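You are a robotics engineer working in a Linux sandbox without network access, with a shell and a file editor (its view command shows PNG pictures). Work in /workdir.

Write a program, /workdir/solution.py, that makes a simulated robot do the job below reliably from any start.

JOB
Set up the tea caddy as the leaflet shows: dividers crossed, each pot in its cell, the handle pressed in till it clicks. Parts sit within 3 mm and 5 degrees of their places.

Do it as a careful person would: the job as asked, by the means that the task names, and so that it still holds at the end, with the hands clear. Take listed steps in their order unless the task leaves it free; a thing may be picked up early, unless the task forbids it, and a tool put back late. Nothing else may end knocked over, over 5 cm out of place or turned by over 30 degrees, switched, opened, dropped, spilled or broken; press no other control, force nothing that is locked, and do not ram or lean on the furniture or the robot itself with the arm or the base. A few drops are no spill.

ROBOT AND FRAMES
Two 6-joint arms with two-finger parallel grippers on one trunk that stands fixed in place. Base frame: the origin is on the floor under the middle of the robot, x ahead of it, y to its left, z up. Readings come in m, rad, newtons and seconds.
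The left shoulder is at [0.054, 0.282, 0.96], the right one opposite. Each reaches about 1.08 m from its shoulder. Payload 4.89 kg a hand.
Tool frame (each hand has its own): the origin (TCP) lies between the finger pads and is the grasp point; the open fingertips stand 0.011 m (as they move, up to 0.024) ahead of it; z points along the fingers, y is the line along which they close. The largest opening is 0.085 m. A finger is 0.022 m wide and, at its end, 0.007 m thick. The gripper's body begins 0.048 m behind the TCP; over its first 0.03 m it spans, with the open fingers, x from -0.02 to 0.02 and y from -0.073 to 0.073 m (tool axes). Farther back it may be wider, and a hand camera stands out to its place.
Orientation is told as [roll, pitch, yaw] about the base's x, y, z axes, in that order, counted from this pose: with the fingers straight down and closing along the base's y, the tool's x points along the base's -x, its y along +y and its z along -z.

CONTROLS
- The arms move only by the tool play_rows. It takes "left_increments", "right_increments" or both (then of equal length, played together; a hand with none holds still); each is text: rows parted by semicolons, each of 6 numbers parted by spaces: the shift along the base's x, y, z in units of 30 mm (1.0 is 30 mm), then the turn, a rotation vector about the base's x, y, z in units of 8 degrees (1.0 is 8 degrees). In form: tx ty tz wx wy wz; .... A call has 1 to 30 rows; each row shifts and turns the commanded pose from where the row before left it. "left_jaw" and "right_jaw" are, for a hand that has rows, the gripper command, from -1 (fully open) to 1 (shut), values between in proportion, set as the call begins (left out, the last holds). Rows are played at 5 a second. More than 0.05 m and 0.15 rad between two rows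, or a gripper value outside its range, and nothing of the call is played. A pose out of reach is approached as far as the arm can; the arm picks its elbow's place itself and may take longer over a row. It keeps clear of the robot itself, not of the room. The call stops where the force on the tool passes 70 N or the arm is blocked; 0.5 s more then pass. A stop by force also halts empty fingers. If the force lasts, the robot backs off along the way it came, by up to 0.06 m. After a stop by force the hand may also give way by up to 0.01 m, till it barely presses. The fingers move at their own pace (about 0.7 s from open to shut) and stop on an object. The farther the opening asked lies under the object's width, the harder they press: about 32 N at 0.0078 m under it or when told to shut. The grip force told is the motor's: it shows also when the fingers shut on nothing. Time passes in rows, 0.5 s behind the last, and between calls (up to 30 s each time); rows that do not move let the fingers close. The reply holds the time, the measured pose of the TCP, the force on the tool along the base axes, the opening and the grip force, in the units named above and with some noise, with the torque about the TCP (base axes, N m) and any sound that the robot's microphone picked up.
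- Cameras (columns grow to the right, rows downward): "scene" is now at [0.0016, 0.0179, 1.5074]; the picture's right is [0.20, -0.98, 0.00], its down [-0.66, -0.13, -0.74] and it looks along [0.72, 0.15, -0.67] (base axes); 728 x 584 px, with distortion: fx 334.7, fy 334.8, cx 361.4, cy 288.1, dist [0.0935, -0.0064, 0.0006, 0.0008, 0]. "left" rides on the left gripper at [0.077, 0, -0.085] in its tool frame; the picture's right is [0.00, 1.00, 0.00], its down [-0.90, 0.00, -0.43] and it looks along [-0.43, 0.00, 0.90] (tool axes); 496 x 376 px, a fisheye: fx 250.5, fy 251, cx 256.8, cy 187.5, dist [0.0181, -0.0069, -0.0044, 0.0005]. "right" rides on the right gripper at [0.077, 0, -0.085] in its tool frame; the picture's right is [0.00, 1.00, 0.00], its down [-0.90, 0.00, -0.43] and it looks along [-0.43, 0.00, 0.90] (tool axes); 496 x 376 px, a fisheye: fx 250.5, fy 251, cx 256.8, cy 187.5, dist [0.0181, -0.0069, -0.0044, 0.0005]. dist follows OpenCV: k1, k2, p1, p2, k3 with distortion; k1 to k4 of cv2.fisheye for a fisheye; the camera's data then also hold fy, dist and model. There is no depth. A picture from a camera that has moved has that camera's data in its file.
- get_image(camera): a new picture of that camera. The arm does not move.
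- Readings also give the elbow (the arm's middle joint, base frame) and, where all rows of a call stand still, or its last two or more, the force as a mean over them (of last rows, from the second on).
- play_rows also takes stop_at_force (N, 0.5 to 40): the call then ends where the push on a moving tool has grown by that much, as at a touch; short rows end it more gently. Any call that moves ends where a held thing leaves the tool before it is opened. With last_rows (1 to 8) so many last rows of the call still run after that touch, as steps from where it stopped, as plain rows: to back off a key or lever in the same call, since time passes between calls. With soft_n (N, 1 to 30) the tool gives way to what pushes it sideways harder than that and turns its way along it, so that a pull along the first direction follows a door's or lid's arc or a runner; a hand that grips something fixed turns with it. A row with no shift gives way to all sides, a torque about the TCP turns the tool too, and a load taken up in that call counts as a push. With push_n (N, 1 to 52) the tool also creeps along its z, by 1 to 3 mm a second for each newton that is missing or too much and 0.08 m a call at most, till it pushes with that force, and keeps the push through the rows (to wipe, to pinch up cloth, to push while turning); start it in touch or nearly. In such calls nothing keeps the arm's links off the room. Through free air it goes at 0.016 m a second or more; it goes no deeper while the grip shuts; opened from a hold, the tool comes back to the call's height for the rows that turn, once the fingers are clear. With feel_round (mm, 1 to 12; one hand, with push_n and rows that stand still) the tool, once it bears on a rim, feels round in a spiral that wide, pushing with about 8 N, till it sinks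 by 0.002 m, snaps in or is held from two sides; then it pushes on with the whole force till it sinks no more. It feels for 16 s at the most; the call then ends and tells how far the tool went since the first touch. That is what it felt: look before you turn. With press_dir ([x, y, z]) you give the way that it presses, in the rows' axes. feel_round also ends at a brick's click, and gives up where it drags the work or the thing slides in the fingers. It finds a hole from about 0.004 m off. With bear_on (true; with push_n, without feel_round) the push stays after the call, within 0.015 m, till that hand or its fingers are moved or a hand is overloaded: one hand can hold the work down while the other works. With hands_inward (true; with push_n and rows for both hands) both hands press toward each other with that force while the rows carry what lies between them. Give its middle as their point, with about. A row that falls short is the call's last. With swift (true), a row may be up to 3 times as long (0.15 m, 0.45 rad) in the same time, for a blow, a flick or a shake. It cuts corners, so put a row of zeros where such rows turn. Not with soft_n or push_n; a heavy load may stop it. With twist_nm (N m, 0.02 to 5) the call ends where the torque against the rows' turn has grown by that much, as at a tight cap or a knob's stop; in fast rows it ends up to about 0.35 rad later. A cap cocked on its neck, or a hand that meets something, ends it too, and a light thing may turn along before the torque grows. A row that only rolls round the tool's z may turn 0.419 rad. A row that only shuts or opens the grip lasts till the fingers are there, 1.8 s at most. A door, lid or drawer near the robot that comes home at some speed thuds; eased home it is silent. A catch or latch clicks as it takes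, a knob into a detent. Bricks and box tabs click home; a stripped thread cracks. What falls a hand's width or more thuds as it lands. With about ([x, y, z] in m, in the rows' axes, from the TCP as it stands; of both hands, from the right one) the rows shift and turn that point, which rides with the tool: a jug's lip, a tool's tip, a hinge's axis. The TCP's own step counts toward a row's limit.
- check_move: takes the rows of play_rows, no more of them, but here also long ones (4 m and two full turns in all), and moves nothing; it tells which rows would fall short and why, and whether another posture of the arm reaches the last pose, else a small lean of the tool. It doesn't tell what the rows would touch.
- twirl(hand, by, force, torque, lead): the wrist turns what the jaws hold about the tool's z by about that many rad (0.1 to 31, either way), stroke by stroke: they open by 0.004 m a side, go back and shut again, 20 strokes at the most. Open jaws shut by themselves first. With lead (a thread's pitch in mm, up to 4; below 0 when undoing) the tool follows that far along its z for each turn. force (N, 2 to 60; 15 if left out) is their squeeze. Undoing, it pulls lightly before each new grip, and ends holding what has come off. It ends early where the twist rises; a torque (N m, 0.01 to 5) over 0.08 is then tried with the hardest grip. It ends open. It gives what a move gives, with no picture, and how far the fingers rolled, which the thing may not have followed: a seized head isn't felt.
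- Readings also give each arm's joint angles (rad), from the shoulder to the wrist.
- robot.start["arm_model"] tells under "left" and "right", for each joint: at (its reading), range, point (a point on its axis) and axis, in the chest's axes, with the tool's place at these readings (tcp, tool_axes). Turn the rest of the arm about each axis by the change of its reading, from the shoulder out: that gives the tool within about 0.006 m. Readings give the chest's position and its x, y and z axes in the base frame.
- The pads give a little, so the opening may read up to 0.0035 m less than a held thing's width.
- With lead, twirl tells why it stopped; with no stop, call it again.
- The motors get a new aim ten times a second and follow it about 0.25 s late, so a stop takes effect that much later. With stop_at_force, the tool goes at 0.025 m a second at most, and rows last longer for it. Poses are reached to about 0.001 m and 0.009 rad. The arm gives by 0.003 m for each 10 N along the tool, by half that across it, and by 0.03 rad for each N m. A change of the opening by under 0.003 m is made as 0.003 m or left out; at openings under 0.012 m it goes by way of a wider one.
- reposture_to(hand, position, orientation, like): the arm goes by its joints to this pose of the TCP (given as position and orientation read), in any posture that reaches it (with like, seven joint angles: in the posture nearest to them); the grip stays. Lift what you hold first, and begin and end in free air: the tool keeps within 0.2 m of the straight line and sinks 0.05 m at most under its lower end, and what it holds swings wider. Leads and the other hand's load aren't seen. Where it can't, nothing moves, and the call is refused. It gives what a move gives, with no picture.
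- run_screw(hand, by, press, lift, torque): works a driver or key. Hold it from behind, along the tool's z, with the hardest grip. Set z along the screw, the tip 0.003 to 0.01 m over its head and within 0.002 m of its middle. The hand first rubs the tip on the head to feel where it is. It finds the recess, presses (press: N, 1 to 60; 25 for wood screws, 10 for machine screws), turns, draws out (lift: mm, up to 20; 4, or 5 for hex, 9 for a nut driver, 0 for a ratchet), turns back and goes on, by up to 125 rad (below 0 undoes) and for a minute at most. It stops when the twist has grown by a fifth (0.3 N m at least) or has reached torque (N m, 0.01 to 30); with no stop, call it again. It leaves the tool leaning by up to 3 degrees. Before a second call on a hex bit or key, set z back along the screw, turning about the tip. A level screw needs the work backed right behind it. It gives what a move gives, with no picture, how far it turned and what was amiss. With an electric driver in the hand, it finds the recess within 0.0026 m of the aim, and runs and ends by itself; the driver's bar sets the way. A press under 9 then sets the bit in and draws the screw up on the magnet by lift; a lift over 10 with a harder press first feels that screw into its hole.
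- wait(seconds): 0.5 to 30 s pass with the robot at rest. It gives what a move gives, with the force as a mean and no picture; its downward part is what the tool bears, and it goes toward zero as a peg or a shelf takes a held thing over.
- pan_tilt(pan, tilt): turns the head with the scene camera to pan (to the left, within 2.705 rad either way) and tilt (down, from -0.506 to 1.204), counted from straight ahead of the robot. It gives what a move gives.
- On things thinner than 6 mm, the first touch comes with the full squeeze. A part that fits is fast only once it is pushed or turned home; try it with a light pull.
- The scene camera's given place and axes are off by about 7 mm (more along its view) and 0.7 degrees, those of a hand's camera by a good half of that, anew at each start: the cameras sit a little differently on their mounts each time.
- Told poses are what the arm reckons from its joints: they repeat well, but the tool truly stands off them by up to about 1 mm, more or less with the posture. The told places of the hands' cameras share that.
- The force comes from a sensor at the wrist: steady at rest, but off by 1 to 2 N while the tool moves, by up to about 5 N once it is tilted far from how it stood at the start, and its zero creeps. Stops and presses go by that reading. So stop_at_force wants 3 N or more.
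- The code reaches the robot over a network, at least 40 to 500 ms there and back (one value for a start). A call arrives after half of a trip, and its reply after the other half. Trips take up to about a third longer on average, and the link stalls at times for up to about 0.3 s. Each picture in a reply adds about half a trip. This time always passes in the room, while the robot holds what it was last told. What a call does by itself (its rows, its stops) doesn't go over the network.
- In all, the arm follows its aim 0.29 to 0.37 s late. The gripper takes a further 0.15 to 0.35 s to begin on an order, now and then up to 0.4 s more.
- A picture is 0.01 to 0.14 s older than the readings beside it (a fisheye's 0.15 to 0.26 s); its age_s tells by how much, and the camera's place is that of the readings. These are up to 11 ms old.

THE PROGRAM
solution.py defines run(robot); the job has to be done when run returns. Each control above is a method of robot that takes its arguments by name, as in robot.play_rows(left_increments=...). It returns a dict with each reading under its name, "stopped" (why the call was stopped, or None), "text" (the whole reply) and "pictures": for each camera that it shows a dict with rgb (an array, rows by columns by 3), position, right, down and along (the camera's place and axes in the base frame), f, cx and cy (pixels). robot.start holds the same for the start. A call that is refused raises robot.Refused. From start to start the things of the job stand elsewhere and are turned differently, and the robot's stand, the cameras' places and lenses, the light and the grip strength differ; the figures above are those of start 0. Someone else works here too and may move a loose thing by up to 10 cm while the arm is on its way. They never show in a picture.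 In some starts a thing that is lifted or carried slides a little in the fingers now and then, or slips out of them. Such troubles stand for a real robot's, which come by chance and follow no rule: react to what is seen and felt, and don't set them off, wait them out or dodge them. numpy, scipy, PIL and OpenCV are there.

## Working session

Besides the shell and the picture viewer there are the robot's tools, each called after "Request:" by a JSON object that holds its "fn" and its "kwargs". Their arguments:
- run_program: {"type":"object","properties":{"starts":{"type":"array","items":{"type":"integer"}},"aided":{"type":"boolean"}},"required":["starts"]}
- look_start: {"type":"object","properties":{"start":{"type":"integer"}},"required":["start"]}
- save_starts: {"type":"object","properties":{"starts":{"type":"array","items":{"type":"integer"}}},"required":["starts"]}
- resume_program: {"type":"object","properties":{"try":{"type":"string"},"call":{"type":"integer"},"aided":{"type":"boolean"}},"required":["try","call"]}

Start 0 reads:
time_s: 0.0
left_position: [0.5333, 0.2649, 1.0676]
left_orientation: [0.0, 0.002, 0.0]
left_ft_force: [0.0, 0.0, 0.0]
left_wrist_torque: [0.0, 0.0, 0.0]
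left_width: 0.0851
left_grasp_force: 0.0
left_joint angles: [0.044, -0.012, 0.0, 1.775, 1.763, 1.571, 0.044]
left_elbow: [0.0552, 0.4132, 1.3851]
right_position: [0.5484, -0.1132, 1.0624]
right_orientation: [0.002, 0.0, 0.0]
right_ft_force: [0.0, 0.0, 0.0]
right_wrist_torque: [0.0, 0.0, 0.0]
right_width: 0.0851
right_grasp_force: 0.0
right_joint angles: [0.326, 0.18, 0.0, 1.581, 1.761, 1.569, 0.326]
right_elbow: [0.1291, -0.389, 1.378]
chest position: [-0.0001, 0.0, 0.9601]
chest axes: [[1.0, -0.0004, 0.0], [0.0004, 1.0, 0.0], [0.0, 0.0, 1.0]]
head pan, tilt: [0.201, 0.738]
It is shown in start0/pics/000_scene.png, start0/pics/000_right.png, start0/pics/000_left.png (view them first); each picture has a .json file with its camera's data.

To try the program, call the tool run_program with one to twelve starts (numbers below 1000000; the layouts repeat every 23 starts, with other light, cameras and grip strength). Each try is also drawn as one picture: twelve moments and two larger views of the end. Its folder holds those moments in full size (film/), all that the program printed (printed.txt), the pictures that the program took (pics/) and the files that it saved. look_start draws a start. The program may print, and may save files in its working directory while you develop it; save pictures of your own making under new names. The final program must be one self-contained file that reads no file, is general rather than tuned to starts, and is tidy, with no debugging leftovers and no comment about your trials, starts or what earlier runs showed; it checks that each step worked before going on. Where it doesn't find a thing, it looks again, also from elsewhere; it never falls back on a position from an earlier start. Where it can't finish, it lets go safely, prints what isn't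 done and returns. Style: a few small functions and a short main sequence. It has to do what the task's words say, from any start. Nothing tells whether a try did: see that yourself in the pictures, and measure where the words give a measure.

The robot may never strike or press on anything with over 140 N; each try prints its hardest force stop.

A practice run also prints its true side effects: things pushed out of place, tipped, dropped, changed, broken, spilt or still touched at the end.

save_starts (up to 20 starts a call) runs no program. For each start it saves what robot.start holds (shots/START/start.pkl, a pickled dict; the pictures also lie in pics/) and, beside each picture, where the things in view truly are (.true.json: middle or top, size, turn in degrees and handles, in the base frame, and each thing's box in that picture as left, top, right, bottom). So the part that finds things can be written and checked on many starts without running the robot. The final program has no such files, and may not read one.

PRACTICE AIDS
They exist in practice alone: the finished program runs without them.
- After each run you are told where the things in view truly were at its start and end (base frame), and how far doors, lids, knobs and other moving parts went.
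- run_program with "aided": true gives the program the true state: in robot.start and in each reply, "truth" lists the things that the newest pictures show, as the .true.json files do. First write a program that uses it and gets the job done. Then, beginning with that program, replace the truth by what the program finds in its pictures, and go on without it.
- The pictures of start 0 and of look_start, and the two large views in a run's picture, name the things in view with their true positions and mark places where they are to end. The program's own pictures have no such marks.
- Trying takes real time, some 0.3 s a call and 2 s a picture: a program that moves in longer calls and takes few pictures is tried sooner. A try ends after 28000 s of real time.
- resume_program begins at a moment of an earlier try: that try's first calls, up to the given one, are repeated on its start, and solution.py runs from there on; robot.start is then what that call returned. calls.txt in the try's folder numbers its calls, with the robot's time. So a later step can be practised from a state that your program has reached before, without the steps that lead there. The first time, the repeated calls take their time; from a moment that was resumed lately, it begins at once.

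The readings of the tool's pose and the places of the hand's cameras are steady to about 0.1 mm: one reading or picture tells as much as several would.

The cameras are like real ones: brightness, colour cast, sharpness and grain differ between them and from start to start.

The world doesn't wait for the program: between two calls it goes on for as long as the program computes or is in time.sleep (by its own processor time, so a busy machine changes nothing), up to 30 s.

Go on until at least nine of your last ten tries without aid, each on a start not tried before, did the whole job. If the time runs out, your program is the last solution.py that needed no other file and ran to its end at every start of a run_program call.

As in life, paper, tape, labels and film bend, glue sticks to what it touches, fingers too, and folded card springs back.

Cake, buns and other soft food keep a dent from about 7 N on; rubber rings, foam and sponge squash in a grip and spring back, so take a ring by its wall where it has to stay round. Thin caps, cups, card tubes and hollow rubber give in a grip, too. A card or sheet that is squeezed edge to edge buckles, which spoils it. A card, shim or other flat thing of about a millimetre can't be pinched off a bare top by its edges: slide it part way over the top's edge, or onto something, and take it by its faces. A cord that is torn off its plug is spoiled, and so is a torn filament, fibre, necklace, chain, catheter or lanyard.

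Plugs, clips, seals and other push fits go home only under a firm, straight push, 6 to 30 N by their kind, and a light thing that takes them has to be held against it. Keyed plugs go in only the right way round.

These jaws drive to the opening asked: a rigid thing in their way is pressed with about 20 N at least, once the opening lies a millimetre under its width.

```bash
cd /workdir; ls -laR . | head -50; cat start0/pics/*.json; nproc; free -g; python3 -c "import cv2, scipy, numpy; print(cv2.__version__, scipy.__version__, numpy.__version__)"
```

```text
.:
total 16
drwxr-xr-x  4 agent agent 4096 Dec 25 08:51 .
drwxr-xr-x 22 root  root  4096 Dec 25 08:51 ..
drwxr-xr-x  2 agent agent 4096 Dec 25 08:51 pics
drwxr-xr-x  3 agent agent 4096 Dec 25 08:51 start0

./pics:
total 8
drwxr-xr-x 2 agent agent 4096 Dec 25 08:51 .
drwxr-xr-x 4 agent agent 4096 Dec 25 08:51 ..

./start0:
total 12
drwxr-xr-x 3 agent agent 4096 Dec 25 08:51 .
drwxr-xr-x 4 agent agent 4096 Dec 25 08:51 ..
drwxr-xr-x 2 agent agent 4096 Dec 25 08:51 pics

./start0/pics:
total 1096
drwxr-xr-x 2 agent agent   4096 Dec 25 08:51 .
drwxr-xr-x 3 agent agent   4096 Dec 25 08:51 ..
-rw-r--r-- 1 agent agent    269 Jan  1  1970 000_left.json
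-rw-r--r-- 1 agent agent 282481 Jan  1  1970 000_left.png
-rw-r--r-- 1 agent agent    273 Jan  1  1970 000_right.json
-rw-r--r-- 1 agent agent 249094 Jan  1  1970 000_right.png
-rw-r--r-- 1 agent agent    276 Jan  1  1970 000_scene.json
-rw-r--r-- 1 agent agent 565762 Jan  1  1970 000_scene.png
{"position": [0.4563, 0.265, 1.1516], "right": [0.0003, 1.0, -0.0007], "down": [0.9037, 0.0, 0.4282], "along": [0.4282, -0.0007, -0.9037], "f": 250.5, "cx": 256.8, "cy": 187.5, "fy": 251.0, "dist": [0.0181, -0.0069, -0.0044, 0.0005], "model": "fisheye", "age_s": 0.189}{"position": [0.4714, -0.1133, 1.1469], "right": [0.0008, 1.0, 0.0013], "down": [0.9029, -0.0012, 0.4298], "along": [0.4298, 0.0009, -0.9029], "f": 250.5, "cx": 256.8, "cy": 187.5, "fy": 251.0, "dist": [0.0181, -0.0069, -0.0044, 0.0005], "model": "fisheye", "age_s": 0.215}{"position": [0.0016, 0.0179, 1.5074], "right": [0.1993, -0.9799, 0.0], "down": [-0.6598, -0.1342, -0.7394], "along": [0.7245, 0.1473, -0.6733], "f": 334.7, "cx": 361.4, "cy": 288.1, "fy": 334.8, "dist": [0.0935, -0.0064, 0.0006, 0.0008, 0], "model": "radial", "age_s": 0.049}2
               total        used        free      shared  buff/cache   available
Mem:               3           0           3           0           0           3
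Swap:              0           0           0
4.12.0 1.16.1 2.3.5
```

View /workdir/start0/pics/000_scene.png

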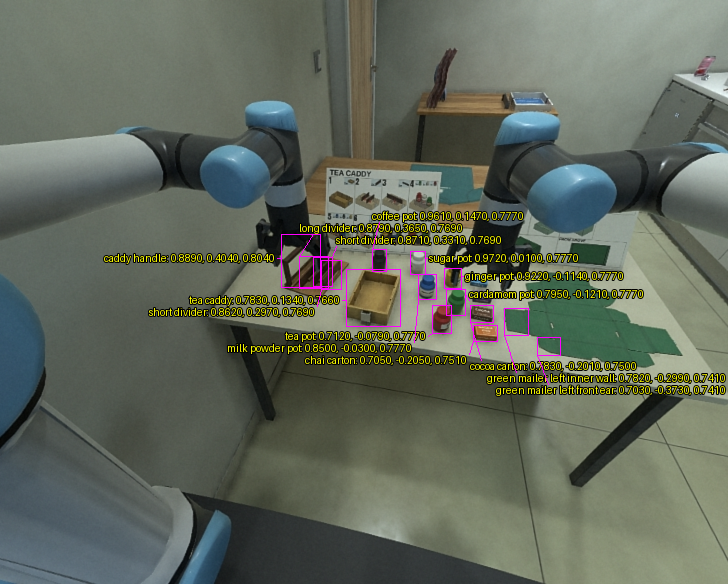

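View /workdir/start0/pics/000_right.png

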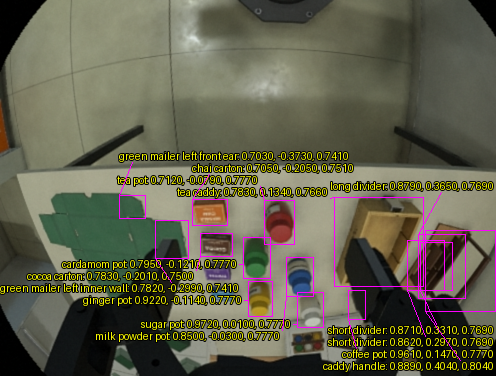

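View /workdir/start0/pics/000_left.png

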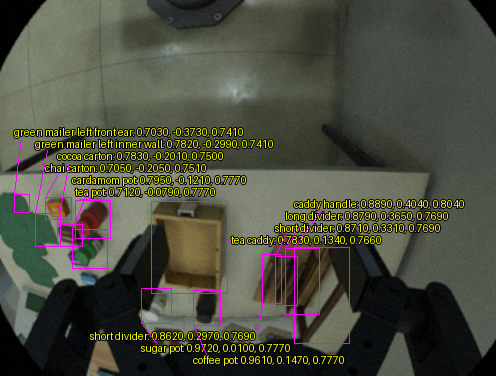

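Request:
{"fn": "save_starts", "kwargs": {"starts": [0,1,2,3,4,5,6,7,8,9,10,11]}}

```text
shots/0: start.pkl, pics/000_scene.true.json, pics/000_right.true.json, pics/000_left.true.json
shots/1: start.pkl, pics/000_scene.true.json, pics/000_right.true.json, pics/000_left.true.json
shots/2: start.pkl, pics/000_scene.true.json, pics/000_right.true.json, pics/000_left.true.json
shots/3: start.pkl, pics/000_scene.true.json, pics/000_right.true.json, pics/000_left.true.json
shots/4: start.pkl, pics/000_scene.true.json, pics/000_right.true.json, pics/000_left.true.json
shots/5: start.pkl, pics/000_scene.true.json, pics/000_right.true.json, pics/000_left.true.json
shots/6: start.pkl, pics/000_scene.true.json, pics/000_right.true.json, pics/000_left.true.json
shots/7: start.pkl, pics/000_scene.true.json, pics/000_right.true.json, pics/000_left.true.json
shots/8: start.pkl, pics/000_scene.true.json, pics/000_right.true.json, pics/000_left.true.json
shots/9: start.pkl, pics/000_scene.true.json, pics/000_right.true.json, pics/000_left.true.json
shots/10: start.pkl, pics/000_scene.true.json, pics/000_right.true.json, pics/000_left.true.json
shots/11: start.pkl, pics/000_scene.true.json, pics/000_right.true.json, pics/000_left.true.json
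```

```bash
cd /workdir; ls -R shots/0; cat shots/0/pics/000_scene.true.json; python3 -c "
import pickle
d=pickle.load(open('shots/0/start.pkl','rb'))
for k,v in d.items():
    if k=='pictures':
        for c,p in v.items():
            print(c,{kk:(vv if kk!='rgb' else vv.shape) for kk,vv in p.items()})
    else: print(k,repr(v))
"
```

```text
shots/0:
pics
start.pkl

shots/0/pics:
000_left.json
000_left.png
000_left.true.json
000_right.json
000_right.png
000_right.true.json
000_scene.json
000_scene.png
000_scene.true.json
{"time_s": 0.0, "things": [{"name": "tea caddy", "centre": [0.783, 0.134, 0.766], "size": [0.209, 0.129, 0.052], "yaw": -5.0, "tilt": 0, "foot_top_z": [0.74, 0.792], "box": [346, 269, 400, 326]}, {"name": "short divider", "centre": [0.871, 0.331, 0.769], "size": [0.119, 0.005, 0.042], "yaw": -14.0, "tilt": 0, "foot_top_z": [0.748, 0.79], "box": [313, 257, 332, 286]}, {"name": "short divider", "centre": [0.862, 0.297, 0.769], "size": [0.119, 0.005, 0.042], "yaw": -14.0, "tilt": 0, "foot_top_z": [0.748, 0.79], "box": [321, 260, 341, 289]}, {"name": "long divider", "centre": [0.879, 0.365, 0.769], "size": [0.178, 0.005, 0.042], "yaw": -14.0, "tilt": 0, "foot_top_z": [0.748, 0.79], "box": [299, 256, 328, 288]}, {"name": "tea pot", "centre": [0.712, -0.079, 0.777], "size": [0.05, 0.05, 0.074], "yaw": -19.0, "tilt": 0, "foot_top_z": [0.74, 0.814], "box": [432, 305, 451, 333]}, {"name": "sugar pot", "centre": [0.972, 0.01, 0.777], "size": [0.05, 0.05, 0.074], "yaw": -180.0, "tilt": 0, "foot_top_z": [0.74, 0.814], "box": [410, 251, 425, 274]}, {"name": "cardamom pot", "centre": [0.795, -0.121, 0.777], "size": [0.05, 0.05, 0.074], "yaw": 156.0, "tilt": 0, "foot_top_z": [0.74, 0.814], "box": [446, 289, 465, 315]}, {"name": "ginger pot", "centre": [0.922, -0.114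, 0.777], "size": [0.05, 0.05, 0.074], "yaw": -26.0, "tilt": 0, "foot_top_z": [0.74, 0.814], "box": [444, 268, 461, 288]}, {"name": "coffee pot", "centre": [0.961, 0.147, 0.777], "size": [0.05, 0.05, 0.074], "yaw": 96.0, "tilt": 0, "foot_top_z": [0.74, 0.814], "box": [372, 249, 386, 271]}, {"name": "milk powder pot", "centre": [0.85, -0.03, 0.777], "size": [0.05, 0.05, 0.074], "yaw": -80.0, "tilt": 0, "foot_top_z": [0.74, 0.814], "box": [418, 274, 436, 299]}, {"name": "caddy handle", "centre": [0.889, 0.404, 0.804], "size": [0.202, 0.02, 0.112], "yaw": -14.0, "tilt": 0, "foot_top_z": [0.748, 0.86], "box": [281, 234, 320, 287]}, {"name": "chai carton", "centre": [0.705, -0.205, 0.751], "size": [0.058, 0.04, 0.022], "yaw": -86.0, "tilt": 0, "foot_top_z": [0.74, 0.762], "box": [473, 325, 497, 341]}, {"name": "cocoa carton", "centre": [0.783, -0.201, 0.75], "size": [0.06, 0.04, 0.02], "yaw": -95.0, "tilt": 0, "foot_top_z": [0.74, 0.76], "box": [470, 305, 493, 322]}, {"name": "green mailer left inner wall", "centre": [0.782, -0.299, 0.741], "handles": [[0.782, -0.278, 0.741]], "moves": "turns", "axis": [1.0, 0.0, 0.0], "pivot": [0.782, -0.327, 0.741], "now": -0.0, "shut_open": [90.0, 0.0], "box": [504, 308, 528, 335]}, {"name": "green mailer left front ear", "centre": [0.703, -0.373, 0.741], "handles": [[0.707, -0.356, 0.741]], "moves": "turns", "axis": [1.0, 0.0, 0.0], "pivot": [0.701, -0.395, 0.741], "now": -0.0, "shut_open": [90.0, 0.0], "box": [537, 337, 560, 355]}]}stopped None
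text 'time_s: 0.0\nleft_position: [0.5333, 0.2649, 1.0676]\nleft_orientation: [0.0, 0.002, 0.0]\nleft_ft_force: [0.0, 0.0, 0.0]\nleft_wrist_torque: [0.0, 0.0, 0.0]\nleft_width: 0.0851\nleft_grasp_force: 0.0\nleft_joint angles: [0.044, -0.012, 0.0, 1.775, 1.763, 1.571, 0.044]\nleft_elbow: [0.0552, 0.4132, 1.3851]\nright_position: [0.5484, -0.1132, 1.0624]\nright_orientation: [0.002, 0.0, 0.0]\nright_ft_force: [0.0, 0.0, 0.0]\nright_wrist_torque: [0.0, 0.0, 0.0]\nright_width: 0.0851\nright_grasp_force: 0.0\nright_joint angles: [0.326, 0.18, 0.0, 1.581, 1.761, 1.569, 0.326]\nright_elbow: [0.1291, -0.389, 1.378]\nchest position: [-0.0001, 0.0, 0.9601]\nchest axes: [[1.0, -0.0004, 0.0], [0.0004, 1.0, 0.0], [0.0, 0.0, 1.0]]\nhead pan, tilt: [0.201, 0.738]'
time_s 0.0
left_position [0.5333, 0.2649, 1.0676]
left_orientation [0.0, 0.002, 0.0]
left_ft_force [0.0, 0.0, 0.0]
left_wrist_torque [0.0, 0.0, 0.0]
left_width 0.0851
left_grasp_force 0.0
left_joint angles [0.044, -0.012, 0.0, 1.775, 1.763, 1.571, 0.044]
left_elbow [0.0552, 0.4132, 1.3851]
right_position [0.5484, -0.1132, 1.0624]
right_orientation [0.002, 0.0, 0.0]
right_ft_force [0.0, 0.0, 0.0]
right_wrist_torque [0.0, 0.0, 0.0]
right_width 0.0851
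right_grasp_force 0.0
right_joint angles [0.326, 0.18, 0.0, 1.581, 1.761, 1.569, 0.326]
right_elbow [0.1291, -0.389, 1.378]
chest position [-0.0001, 0.0, 0.9601]
chest axes [[1.0, -0.0004, 0.0], [0.0004, 1.0, 0.0], [0.0, 0.0, 1.0]]
head pan, tilt [0.201, 0.738]
scene {'position': array([0.0016, 0.0179, 1.5074]), 'right': array([ 0.1993, -0.9799,  0.    ]), 'down': array([-0.6598, -0.1342, -0.7394]), 'along': array([ 0.7245,  0.1473, -0.6733]), 'f': 334.7, 'cx': 361.4, 'cy': 288.1, 'fy': 334.8, 'dist': array([ 0.0935, -0.0064,  0.0006,  0.0008,  0.    ]), 'model': 'radial', 'age_s': 0.049, 'rgb': (584, 728, 3)}
right {'position': array([ 0.4714, -0.1133,  1.1469]), 'right': array([8.0e-04, 1.0e+00, 1.3e-03]), 'down': array([ 0.9029, -0.0012,  0.4298]), 'along': array([ 4.298e-01,  9.000e-04, -9.029e-01]), 'f': 250.5, 'cx': 256.8, 'cy': 187.5, 'fy': 251.0, 'dist': array([ 0.0181, -0.0069, -0.0044,  0.0005]), 'model': 'fisheye', 'age_s': 0.215, 'rgb': (376, 496, 3)}
left {'position': array([0.4563, 0.265 , 1.1516]), 'right': array([ 3.e-04,  1.e+00, -7.e-04]), 'down': array([0.9037, 0.    , 0.4282]), 'along': array([ 4.282e-01, -7.000e-04, -9.037e-01]), 'f': 250.5, 'cx': 256.8, 'cy': 187.5, 'fy': 251.0, 'dist': array([ 0.0181, -0.0069, -0.0044,  0.0005]), 'model': 'fisheye', 'age_s': 0.189, 'rgb': (376, 496, 3)}
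arm_model {'left': {'at': [0.04381, -0.01134, 0.0, 1.77517, 1.76226, 1.56992, 0.04398], 'range': [[-2.96706, 2.96706], [-1.65806, 1.95477], [0.0, 0.0], [0.03491, 2.86234], [-1.15192, 4.76475], [-2.96706, 2.96706], [-3.05433, 3.05433]], 'point': [[0.06, 0.42, 0.0], [0.0539, 0.2821, 0.0], [0.0539, 0.2821, 0.0], [0.0549, 0.4132, 0.425], [0.4392, 0.3963, 0.3498], [0.4336, 0.2695, 0.3498], [0.5334, 0.265, 0.2496]], 'axis': [[0.0, 0.0, -1.0], [0.0439, 0.999, 0.0], [0.0, 0.0, 0.0], [0.0439, 0.999, 0.0], [-0.0439, -0.999, 0.0], [0.999, -0.0439, -0.0015], [0.0015, 0.0007, 1.0]], 'slides': [False, False, False, False, False, False, False], 'tcp': [0.5332, 0.2649, 0.1076], 'tool_axes': [[-1.0, -0.0001, 0.0015], [-0.0001, 1.0, -0.0007], [-0.0015, -0.0007, -1.0]]}, 'right': {'at': [0.32603, 0.17942, 0.0, 1.5804, 1.76051, 1.56957, 0.32603], 'range': [[-2.96706, 2.96706], [-1.65806, 1.95477], [0.0, 0.0], [0.03491, 2.86234], [-1.15192, 4.76475], [-2.96706, 2.96706], [-3.05433, 3.05433]], 'point': [[0.06, -0.42, 0.0], [0.0158, -0.2893, 0.0], [0.0158, -0.2893, 0.0], [0.1296, -0.3891, 0.4182], [0.4944, -0.2658, 0.3445], [0.4537, -0.1454, 0.3445], [0.5484, -0.1133, 0.2445]], 'axis': [[0.0, 0.0, 1.0], [-0.3203, 0.9473, 0.0], [0.0, 0.0, 0.0], [-0.3203, 0.9473, 0.0], [0.3203, -0.9473, 0.0], [-0.9473, -0.3203, -0.0005], [0.0001, 0.0014, -1.0]], 'slides': [False, False, False, False, False, False, False], 'tcp': [0.5484, -0.1131, 0.1025], 'tool_axes': [[-1.0, 0.0, -0.0001], [0.0, 1.0, 0.0014], [0.0001, 0.0014, -1.0]]}}
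```

Request:
{"fn": "save_starts", "kwargs": {"starts": [12,13,14,15,16,17,18,19,20,21,22]}}

```text
shots/12: start.pkl, pics/000_scene.true.json, pics/000_right.true.json, pics/000_left.true.json
shots/13: start.pkl, pics/000_scene.true.json, pics/000_right.true.json, pics/000_left.true.json
shots/14: start.pkl, pics/000_scene.true.json, pics/000_right.true.json, pics/000_left.true.json
shots/15: start.pkl, pics/000_scene.true.json, pics/000_right.true.json, pics/000_left.true.json
shots/16: start.pkl, pics/000_scene.true.json, pics/000_right.true.json, pics/000_left.true.json
shots/17: start.pkl, pics/000_scene.true.json, pics/000_right.true.json, pics/000_left.true.json
shots/18: start.pkl, pics/000_scene.true.json, pics/000_right.true.json, pics/000_left.true.json
shots/19: start.pkl, pics/000_scene.true.json, pics/000_right.true.json, pics/000_left.true.json
shots/20: start.pkl, pics/000_scene.true.json, pics/000_right.true.json, pics/000_left.true.json
shots/21: start.pkl, pics/000_scene.true.json, pics/000_right.true.json, pics/000_left.true.json
shots/22: start.pkl, pics/000_scene.true.json, pics/000_right.true.json, pics/000_left.true.json
```

```bash
cd /workdir; mkdir -p dev view; cat > dev/summ.py <<'E'
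import json,pickle,numpy as np
for s in range(23):
    th={}
    for c in ['scene','left','right']:
        for i,t in enumerate(json.load(open(f'shots/{s}/pics/000_{c}.true.json'))['things']):
            th[(t['name'],tuple(t['centre']))]=t
    d=pickle.load(open(f'shots/{s}/start.pkl','rb'))
    print('==',s,d['left_position'],d['right_position'],d['head pan, tilt'],d['chest position'],d['pictures']['scene']['position'])
    for k,t in sorted(th.items()):
        print('   ',t['name'],t['centre'],t.get('size'),t.get('yaw'),t.get('foot_top_z'))
E
python3 dev/summ.py | head -150
python3 - <<'E'
import pickle,cv2,numpy as np
ims=[]
for s in range(23):
    d=pickle.load(open(f'/workdir/shots/{s}/start.pkl','rb'))
    ims.append(d['pictures']['scene']['rgb'])
for k in range(0,23,6):
    t=[cv2.resize(i[130:430,150:650],None,fx=1.4,fy=1.4,interpolation=cv2.INTER_CUBIC) for i in ims[k:k+6]]
    while len(t)<6:t.append(t[0]*0)
    m=np.vstack([np.hstack(t[j:j+2]) for j in (0,2,4)])
    cv2.imwrite(f'/workdir/view/m{k}.png',m[...,::-1])
E
```

```text
== 0 [0.5333, 0.2649, 1.0676] [0.5484, -0.1132, 1.0624] [0.201, 0.738] [-0.0001, 0.0, 0.9601] [0.0016 0.0179 1.5074]
    caddy handle [0.889, 0.404, 0.804] [0.202, 0.02, 0.112] -14.0 [0.748, 0.86]
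    cardamom pot [0.795, -0.121, 0.777] [0.05, 0.05, 0.074] 156.0 [0.74, 0.814]
    chai carton [0.705, -0.205, 0.751] [0.058, 0.04, 0.022] -86.0 [0.74, 0.762]
    cocoa carton [0.783, -0.201, 0.75] [0.06, 0.04, 0.02] -95.0 [0.74, 0.76]
    coffee pot [0.961, 0.147, 0.777] [0.05, 0.05, 0.074] 96.0 [0.74, 0.814]
    ginger pot [0.922, -0.114, 0.777] [0.05, 0.05, 0.074] -26.0 [0.74, 0.814]
    green mailer left front ear [0.703, -0.373, 0.741] None None None
    green mailer left inner wall [0.782, -0.299, 0.741] None None None
    long divider [0.879, 0.365, 0.769] [0.178, 0.005, 0.042] -14.0 [0.748, 0.79]
    milk powder pot [0.85, -0.03, 0.777] [0.05, 0.05, 0.074] -80.0 [0.74, 0.814]
    short divider [0.862, 0.297, 0.769] [0.119, 0.005, 0.042] -14.0 [0.748, 0.79]
    short divider [0.871, 0.331, 0.769] [0.119, 0.005, 0.042] -14.0 [0.748, 0.79]
    sugar pot [0.972, 0.01, 0.777] [0.05, 0.05, 0.074] -180.0 [0.74, 0.814]
    tea caddy [0.783, 0.134, 0.766] [0.209, 0.129, 0.052] -5.0 [0.74, 0.792]
    tea pot [0.712, -0.079, 0.777] [0.05, 0.05, 0.074] -19.0 [0.74, 0.814]
== 1 [0.578, 0.4358, 1.1006] [0.5554, -0.0754, 1.0268] [0.215, 0.742] [-0.0, -0.0, 0.96] [1.2000e-03 1.9000e-02 1.5071e+00]
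    caddy handle [0.806, 0.429, 0.804] [0.202, 0.02, 0.112] -7.0 [0.748, 0.86]
    cardamom pot [0.66, 0.182, 0.777] [0.05, 0.05, 0.074] 71.0 [0.74, 0.814]
    chai carton [0.655, -0.205, 0.751] [0.058, 0.04, 0.022] -86.0 [0.74, 0.762]
    cocoa carton [0.733, -0.201, 0.75] [0.06, 0.04, 0.02] -95.0 [0.74, 0.76]
    coffee pot [0.845, -0.092, 0.777] [0.05, 0.05, 0.074] 67.0 [0.74, 0.814]
    ginger pot [0.66, 0.084, 0.777] [0.05, 0.05, 0.074] 163.0 [0.74, 0.814]
    green mailer left inner wall [0.732, -0.299, 0.741] None None None
    green mailer left wall top [0.732, -0.33, 0.741] None None None
    long divider [0.802, 0.389, 0.769] [0.178, 0.005, 0.042] -7.0 [0.748, 0.79]
    milk powder pot [0.71, -0.041, 0.777] [0.05, 0.05, 0.074] 144.0 [0.74, 0.814]
    short divider [0.793, 0.319, 0.769] [0.119, 0.005, 0.042] -7.0 [0.748, 0.79]
    short divider [0.798, 0.354, 0.769] [0.119, 0.005, 0.042] -7.0 [0.748, 0.79]
    sugar pot [0.982, -0.077, 0.777] [0.05, 0.05, 0.074] 112.0 [0.74, 0.814]
    tea caddy [0.829, 0.141, 0.766] [0.209, 0.129, 0.052] 9.0 [0.74, 0.792]
    tea pot [0.619, -0.049, 0.777] [0.05, 0.05, 0.074] -162.0 [0.74, 0.814]
    toffee carton [0.811, -0.205, 0.75] [0.055, 0.036, 0.02] -87.0 [0.74, 0.76]
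== 2 [0.465, 0.3888, 0.9997] [0.5559, -0.0732, 1.0823] [0.236, 0.798] [0.0001, 0.0, 0.96] [-0.0019  0.0201  1.5022]
    caddy handle [0.755, 0.443, 0.804] [0.202, 0.02, 0.112] 0.0 [0.748, 0.86]
    cardamom pot [0.609, 0.107, 0.777] [0.05, 0.05, 0.074] 119.0 [0.74, 0.814]
    chai carton [0.655, -0.205, 0.751] [0.058, 0.04, 0.022] -86.0 [0.74, 0.762]
    cocoa carton [0.733, -0.201, 0.75] [0.06, 0.04, 0.02] -95.0 [0.74, 0.76]
    coffee pot [0.929, 0.122, 0.777] [0.05, 0.05, 0.074] -159.0 [0.74, 0.814]
    divider rack [0.755, 0.392, 0.75] [0.14, 0.216, 0.02] -90.0 [0.74, 0.76]
    ginger pot [0.612, -0.092, 0.777] [0.05, 0.05, 0.074] 86.0 [0.74, 0.814]
    green mailer left inner wall [0.732, -0.299, 0.741] None None None
    long divider [0.755, 0.403, 0.769] [0.178, 0.005, 0.042] 0.0 [0.748, 0.79]
    milk powder pot [0.711, -0.014, 0.777] [0.05, 0.05, 0.074] -79.0 [0.74, 0.814]
    short divider [0.755, 0.333, 0.769] [0.119, 0.005, 0.042] 0.0 [0.748, 0.79]
    short divider [0.755, 0.368, 0.769] [0.119, 0.005, 0.042] 0.0 [0.748, 0.79]
    sugar pot [0.642, 0.226, 0.777] [0.05, 0.05, 0.074] 26.0 [0.74, 0.814]
    tea caddy [0.761, 0.149, 0.766] [0.209, 0.129, 0.052] -90.0 [0.74, 0.792]
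    tea pot [0.884, -0.125, 0.777] [0.05, 0.05, 0.074] 69.0 [0.74, 0.814]
    toffee carton [0.811, -0.205, 0.75] [0.055, 0.036, 0.02] -87.0 [0.74, 0.76]
== 3 [0.6511, 0.422, 1.046] [0.4159, -0.5652, 1.1387] [0.066, 0.703] [0.0001, 0.0002, 0.9599] [0.0048 0.006  1.5105]
    caddy handle [0.792, 0.375, 0.804] [0.202, 0.02, 0.112] -1.0 [0.748, 0.86]
    cardamom pot [0.868, -0.105, 0.777] [0.05, 0.05, 0.074] -112.0 [0.74, 0.814]
    coffee pot [0.969, 0.043, 0.777] [0.05, 0.05, 0.074] 173.0 [0.74, 0.814]
    divider rack [0.791, 0.324, 0.75] [0.14, 0.216, 0.02] -91.0 [0.74, 0.76]
    ginger pot [0.779, -0.095, 0.777] [0.05, 0.05, 0.074] 91.0 [0.74, 0.814]
    long divider [0.791, 0.335, 0.769] [0.178, 0.005, 0.042] -1.0 [0.748, 0.79]
    milk powder pot [0.953, -0.114, 0.777] [0.05, 0.05, 0.074] -76.0 [0.74, 0.814]
    short divider [0.79, 0.265, 0.769] [0.119, 0.005, 0.042] -1.0 [0.748, 0.79]
    short divider [0.791, 0.3, 0.769] [0.119, 0.005, 0.042] -1.0 [0.748, 0.79]
    sugar pot [0.692, -0.028, 0.777] [0.05, 0.05, 0.074] -78.0 [0.74, 0.814]
    tea caddy [0.821, 0.096, 0.766] [0.209, 0.129, 0.052] -87.0 [0.74, 0.792]
    tea pot [0.701, 0.058, 0.777] [0.05, 0.05, 0.074] -10.0 [0.74, 0.814]
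== 4 [0.4976, 0.3848, 1.1034] [0.5552, -0.0762, 1.0376] [0.29, 0.648] [-0.0, -0.0001, 0.9599] [0.0034 0.0267 1.5156]
    caddy handle [0.813, 0.432, 0.804] [0.202, 0.02, 0.112] -14.0 [0.748, 0.86]
    cardamom pot [0.67, -0.005, 0.777] [0.05, 0.05, 0.074] -139.0 [0.74, 0.814]
    chai carton [0.655, -0.205, 0.751] [0.058, 0.04, 0.022] -86.0 [0.74, 0.762]
    cocoa carton [0.733, -0.201, 0.75] [0.06, 0.04, 0.02] -95.0 [0.74, 0.76]
    coffee pot [0.949, -0.037, 0.777] [0.05, 0.05, 0.074] 106.0 [0.74, 0.814]
    ginger pot [0.607, -0.109, 0.777] [0.05, 0.05, 0.074] -136.0 [0.74, 0.814]
    green mailer left inner wall [0.732, -0.299, 0.741] None None None
    green mailer left wall top [0.732, -0.33, 0.741] None None None
    long divider [0.803, 0.393, 0.769] [0.178, 0.005, 0.042] -14.0 [0.748, 0.79]
    milk powder pot [0.631, 0.232, 0.777] [0.05, 0.05, 0.074] -28.0 [0.74, 0.814]
    short divider [0.787, 0.325, 0.769] [0.119, 0.005, 0.042] -14.0 [0.748, 0.79]
    short divider [0.795, 0.359, 0.769] [0.119, 0.005, 0.042] -14.0 [0.748, 0.79]
    sugar pot [0.862, -0.05, 0.777] [0.05, 0.05, 0.074] 143.0 [0.74, 0.814]
    tea caddy [0.844, 0.147, 0.766] [0.209, 0.129, 0.052] 24.0 [0.74, 0.792]
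    tea pot [0.77, -0.062, 0.777] [0.05, 0.05, 0.074] 126.0 [0.74, 0.814]
    toffee carton [0.811, -0.205, 0.75] [0.055, 0.036, 0.02] -87.0 [0.74, 0.76]
== 5 [0.5281, 0.3355, 1.0887] [0.5246, -0.1971, 1.0991] [-0.01, 0.71] [0.0, -0.0001, 0.9599] [ 4.7000e-03 -9.0000e-04  1.5099e+00]
    caddy handle [0.794, 0.365, 0.804] [0.202, 0.02, 0.112] 10.0 [0.748, 0.86]
    cardamom pot [0.662, -0.137, 0.777] [0.05, 0.05, 0.074] 148.0 [0.74, 0.814]
    chai carton [0.655, -0.255, 0.751] [0.058, 0.04, 0.022] -86.0 [0.74, 0.762]
    cocoa carton [0.733, -0.251, 0.75] [0.06, 0.04, 0.02] -95.0 [0.74, 0.76]
    coffee pot [0.794, -0.043, 0.777] [0.05, 0.05, 0.074] 70.0 [0.74, 0.814]
    divider rack [0.803, 0.315, 0.75] [0.14, 0.216, 0.02] -80.0 [0.74, 0.76]
    ginger pot [0.915, 0.147, 0.777] [0.05, 0.05, 0.074] 155.0 [0.74, 0.814]
    green mailer left front ear [0.653, -0.423, 0.741] None None None
    green mailer left inner wall [0.732, -0.349, 0.741] None None None
    long divider [0.801, 0.326, 0.769] [0.178, 0.005, 0.042] 10.0 [0.748, 0.79]
    milk powder pot [0.763, -0.173, 0.777] [0.05, 0.05, 0.074] 82.0 [0.74, 0.814]
    short divider [0.807, 0.291, 0.769] [0.119, 0.005, 0.042] 10.0 [0.748, 0.79]
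    short divider [0.813, 0.257, 0.769] [0.119, 0.005, 0.042] 10.0 [0.748, 0.79]
    sugar pot [0.895, -0.036, 0.777] [0.05, 0.05, 0.074] -21.0 [0.74, 0.814]
    tea caddy [0.743, 0.092, 0.766] [0.209, 0.129, 0.052] -3.0 [0.74, 0.792]
    tea pot [0.704, -0.057, 0.777] [0.05, 0.05, 0.074] -78.0 [0.74, 0.814]
== 6 [0.6411, 0.3919, 1.0968] [0.5376, -0.1573, 1.0041] [0.063, 0.778] [-0.0, -0.0001, 0.9599] [1.3000e-03 5.4000e-03 1.5039e+00]
    caddy handle [0.835, 0.379, 0.804] [0.202, 0.02, 0.112] -6.0 [0.748, 0.86]
    cardamom pot [0.789, -0.033, 0.777] [0.05, 0.05, 0.074] 3.0 [0.74, 0.814]
    chai carton [0.655, -0.255, 0.751] [0.058, 0.04, 0.022] -86.0 [0.74, 0.762]
    cocoa carton [0.733, -0.251, 0.75] [0.06, 0.04, 0.02] -95.0 [0.74, 0.76]
    coffee pot [0.885, -0.159, 0.777] [0.05, 0.05, 0.074] 11.0 [0.74, 0.814]
    ginger pot [0.697, -0.079, 0.777] [0.05, 0.05, 0.074] -110.0 [0.74, 0.814]
    green mailer left front ear [0.653, -0.423, 0.741] None None None
    green mailer left inner wall [0.732, -0.349, 0.741] None None None
    long divider [0.831, 0.34, 0.769] [0.178, 0.005, 0.042] -6.0 [0.748, 0.79]
    milk powder pot [0.618, -0.143, 0.777] [0.05, 0.05, 0.074] 165.0 [0.74, 0.814]
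    short divider [0.824, 0.27, 0.769] [0.119, 0.005, 0.042] -6.0 [0.748, 0.79]
    short divider [0.827, 0.305, 0.769] [0.119, 0.005, 0.042] -6.0 [0.748, 0.79]
    sugar pot [0.902, -0.071, 0.777] [0.05, 0.05, 0.074] 129.0 [0.74, 0.814]
    tea caddy [0.765, 0.096, 0.766] [0.209, 0.129, 0.052] 10.0 [0.74, 0.792]
    tea pot [0.752, -0.166, 0.777] [0.05, 0.05, 0.074] 4.0 [0.74, 0.814]
    toffee carton [0.811, -0.255, 0.75] [0.055, 0.036, 0.02] -87.0 [0.74, 0.76]
== 7 [0.6499, 0.3551, 1.0433] [0.6303, -0.2516, 1.0953] [0.086, 0.742] [-0.0001, 0.0, 0.9599] [0.003  0.0076 1.5071]
    caddy handle [0.793, 0.391, 0.804] [0.202, 0.02, 0.112] -4.0 [0.748, 0.86]
    cardamom pot [0.702, -0.007, 0.777] [0.05, 0.05, 0.074] 164.0 [0.74, 0.814]
    chai carton [0.655, -0.255, 0.751] [0.058, 0.04, 0.022] -86.0 [0.74, 0.762]
    cocoa carton [0.733, -0.251, 0.75] [0.06, 0.04, 0.02] -95.0 [0.74, 0.76]
    coffee pot [0.814, -0.141, 0.777] [0.05, 0.05, 0.074] 83.0 [0.74, 0.814]
    divider rack [0.79, 0.34, 0.75] [0.14, 0.216, 0.02] -94.0 [0.74, 0.76]
    ginger pot [0.616, -0.07, 0.777] [0.05, 0.05, 0.074] -80.0 [0.74, 0.814]
    green mailer left inner wall [0.732, -0.349, 0.741] None None None
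    long divider [0.79, 0.351, 0.769] [0.178, 0.005, 0.042] -4.0 [0.748, 0.79]
    milk powder pot [0.627, 0.131, 0.777] [0.05, 0.05, 0.074] -97.0 [0.74, 0.814]
    short divider [0.785, 0.282, 0.769] [0.119, 0.005, 0.042] -4.0 [0.748, 0.79]
    short divider [0.788, 0.316, 0.769] [0.119, 0.005, 0.042] -4.0 [0.748, 0.79]
    sugar pot [0.672, -0.154, 0.777] [0.05, 0.05, 0.074] 11.0 [0.74, 0.814]
    tea caddy [0.83, 0.137, 0.766] [0.209, 0.129, 0.052] -173.0 [0.74, 0.792]
    tea pot [0.935, -0.152, 0.777] [0.05, 0.05, 0.074] 14.0 [0.74, 0.814]
    toffee carton [0.811, -0.255, 0.75] [0.055, 0.036, 0.02] -87.0 [0.74, 0.76]
== 8 [0.5141, 0.3097, 1.0277] [0.5472, -0.1213, 1.0957] [0.278, 0.644] [-0.0001, 0.0003, 0.9601] [0.004  0.0256 1.5161]
    caddy handle [0.738, 0.431, 0.804] [0.202, 0.02, 0.112] -6.0 [0.748, 0.86]
    cardamom pot [0.645, -0.118, 0.777] [0.05, 0.05, 0.074] -147.0 [0.74, 0.814]
    chai carton [0.655, -0.205, 0.751] [0.058, 0.04, 0.022] -86.0 [0.74, 0.762]
    cocoa carton [0.733, -0.201, 0.75] [0.06, 0.04, 0.02] -95.0 [0.74, 0.76]
    coffee pot [0.927, -0.088, 0.777] [0.05, 0.05, 0.074] 32.0 [0.74, 0.814]
    divider rack [0.733, 0.38, 0.75] [0.14, 0.216, 0.02] -96.0 [0.74, 0.76]
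    ginger pot [0.716, -0.033, 0.777] [0.05, 0.05, 0.074] 61.0 [0.74, 0.814]
    green mailer left inner wall [0.732, -0.299, 0.741] None None None
    long divider [0.734, 0.391, 0.769] [0.178, 0.005, 0.042] -6.0 [0.748, 0.79]
    milk powder pot [0.635, 0.217, 0.777] [0.05, 0.05, 0.074] 126.0 [0.74, 0.814]
    short divider [0.727, 0.321, 0.769] [0.119, 0.005, 0.042] -6.0 [0.748, 0.79]
    short divider [0.731, 0.356, 0.769] [0.119, 0.005, 0.042] -6.0 [0.748, 0.79]
    sugar pot [0.623, 0.012, 0.777] [0.05, 0.05, 0.074] 77.0 [0.74, 0.814]
    tea caddy [0.82, 0.146, 0.766] [0.209, 0.129, 0.052] 119.0 [0.74, 0.792]
    tea pot [0.818, -0.1, 0.777] [0.05, 0.05, 0.074] 163.0 [0.74, 0.814]
    toffee carton [0.811, -0.205, 0.75] [0.055, 0.036, 0.02] -87.0 [0.74, 0.76]
== 9 [0.4944, 0.2643, 1.0851] [0.5377, -0.1584, 1.0223] [0.161, 0.569] [0.0, -0.0, 0.9599] [0.0089 0.0154 1.5231]
    caddy handle [0.916, 0.407, 0.804] [0.202, 0.02, 0.112] -2.0 [0.748, 0.86]Traceback (most recent call last):
  File "/workdir/dev/summ.py", line 10, in <module>
    print('   ',t['name'],t['centre'],t.get('size'),t.get('yaw'),t.get('foot_top_z'))
    ~~~~~^^^^^^^^^^^^^^^^^^^^^^^^^^^^^^^^^^^^^^^^^^^^^^^^^^^^^^^^^^^^^^^^^^^^^^^^^^^^
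BrokenPipeError: [Errno 32] Broken pipe
```

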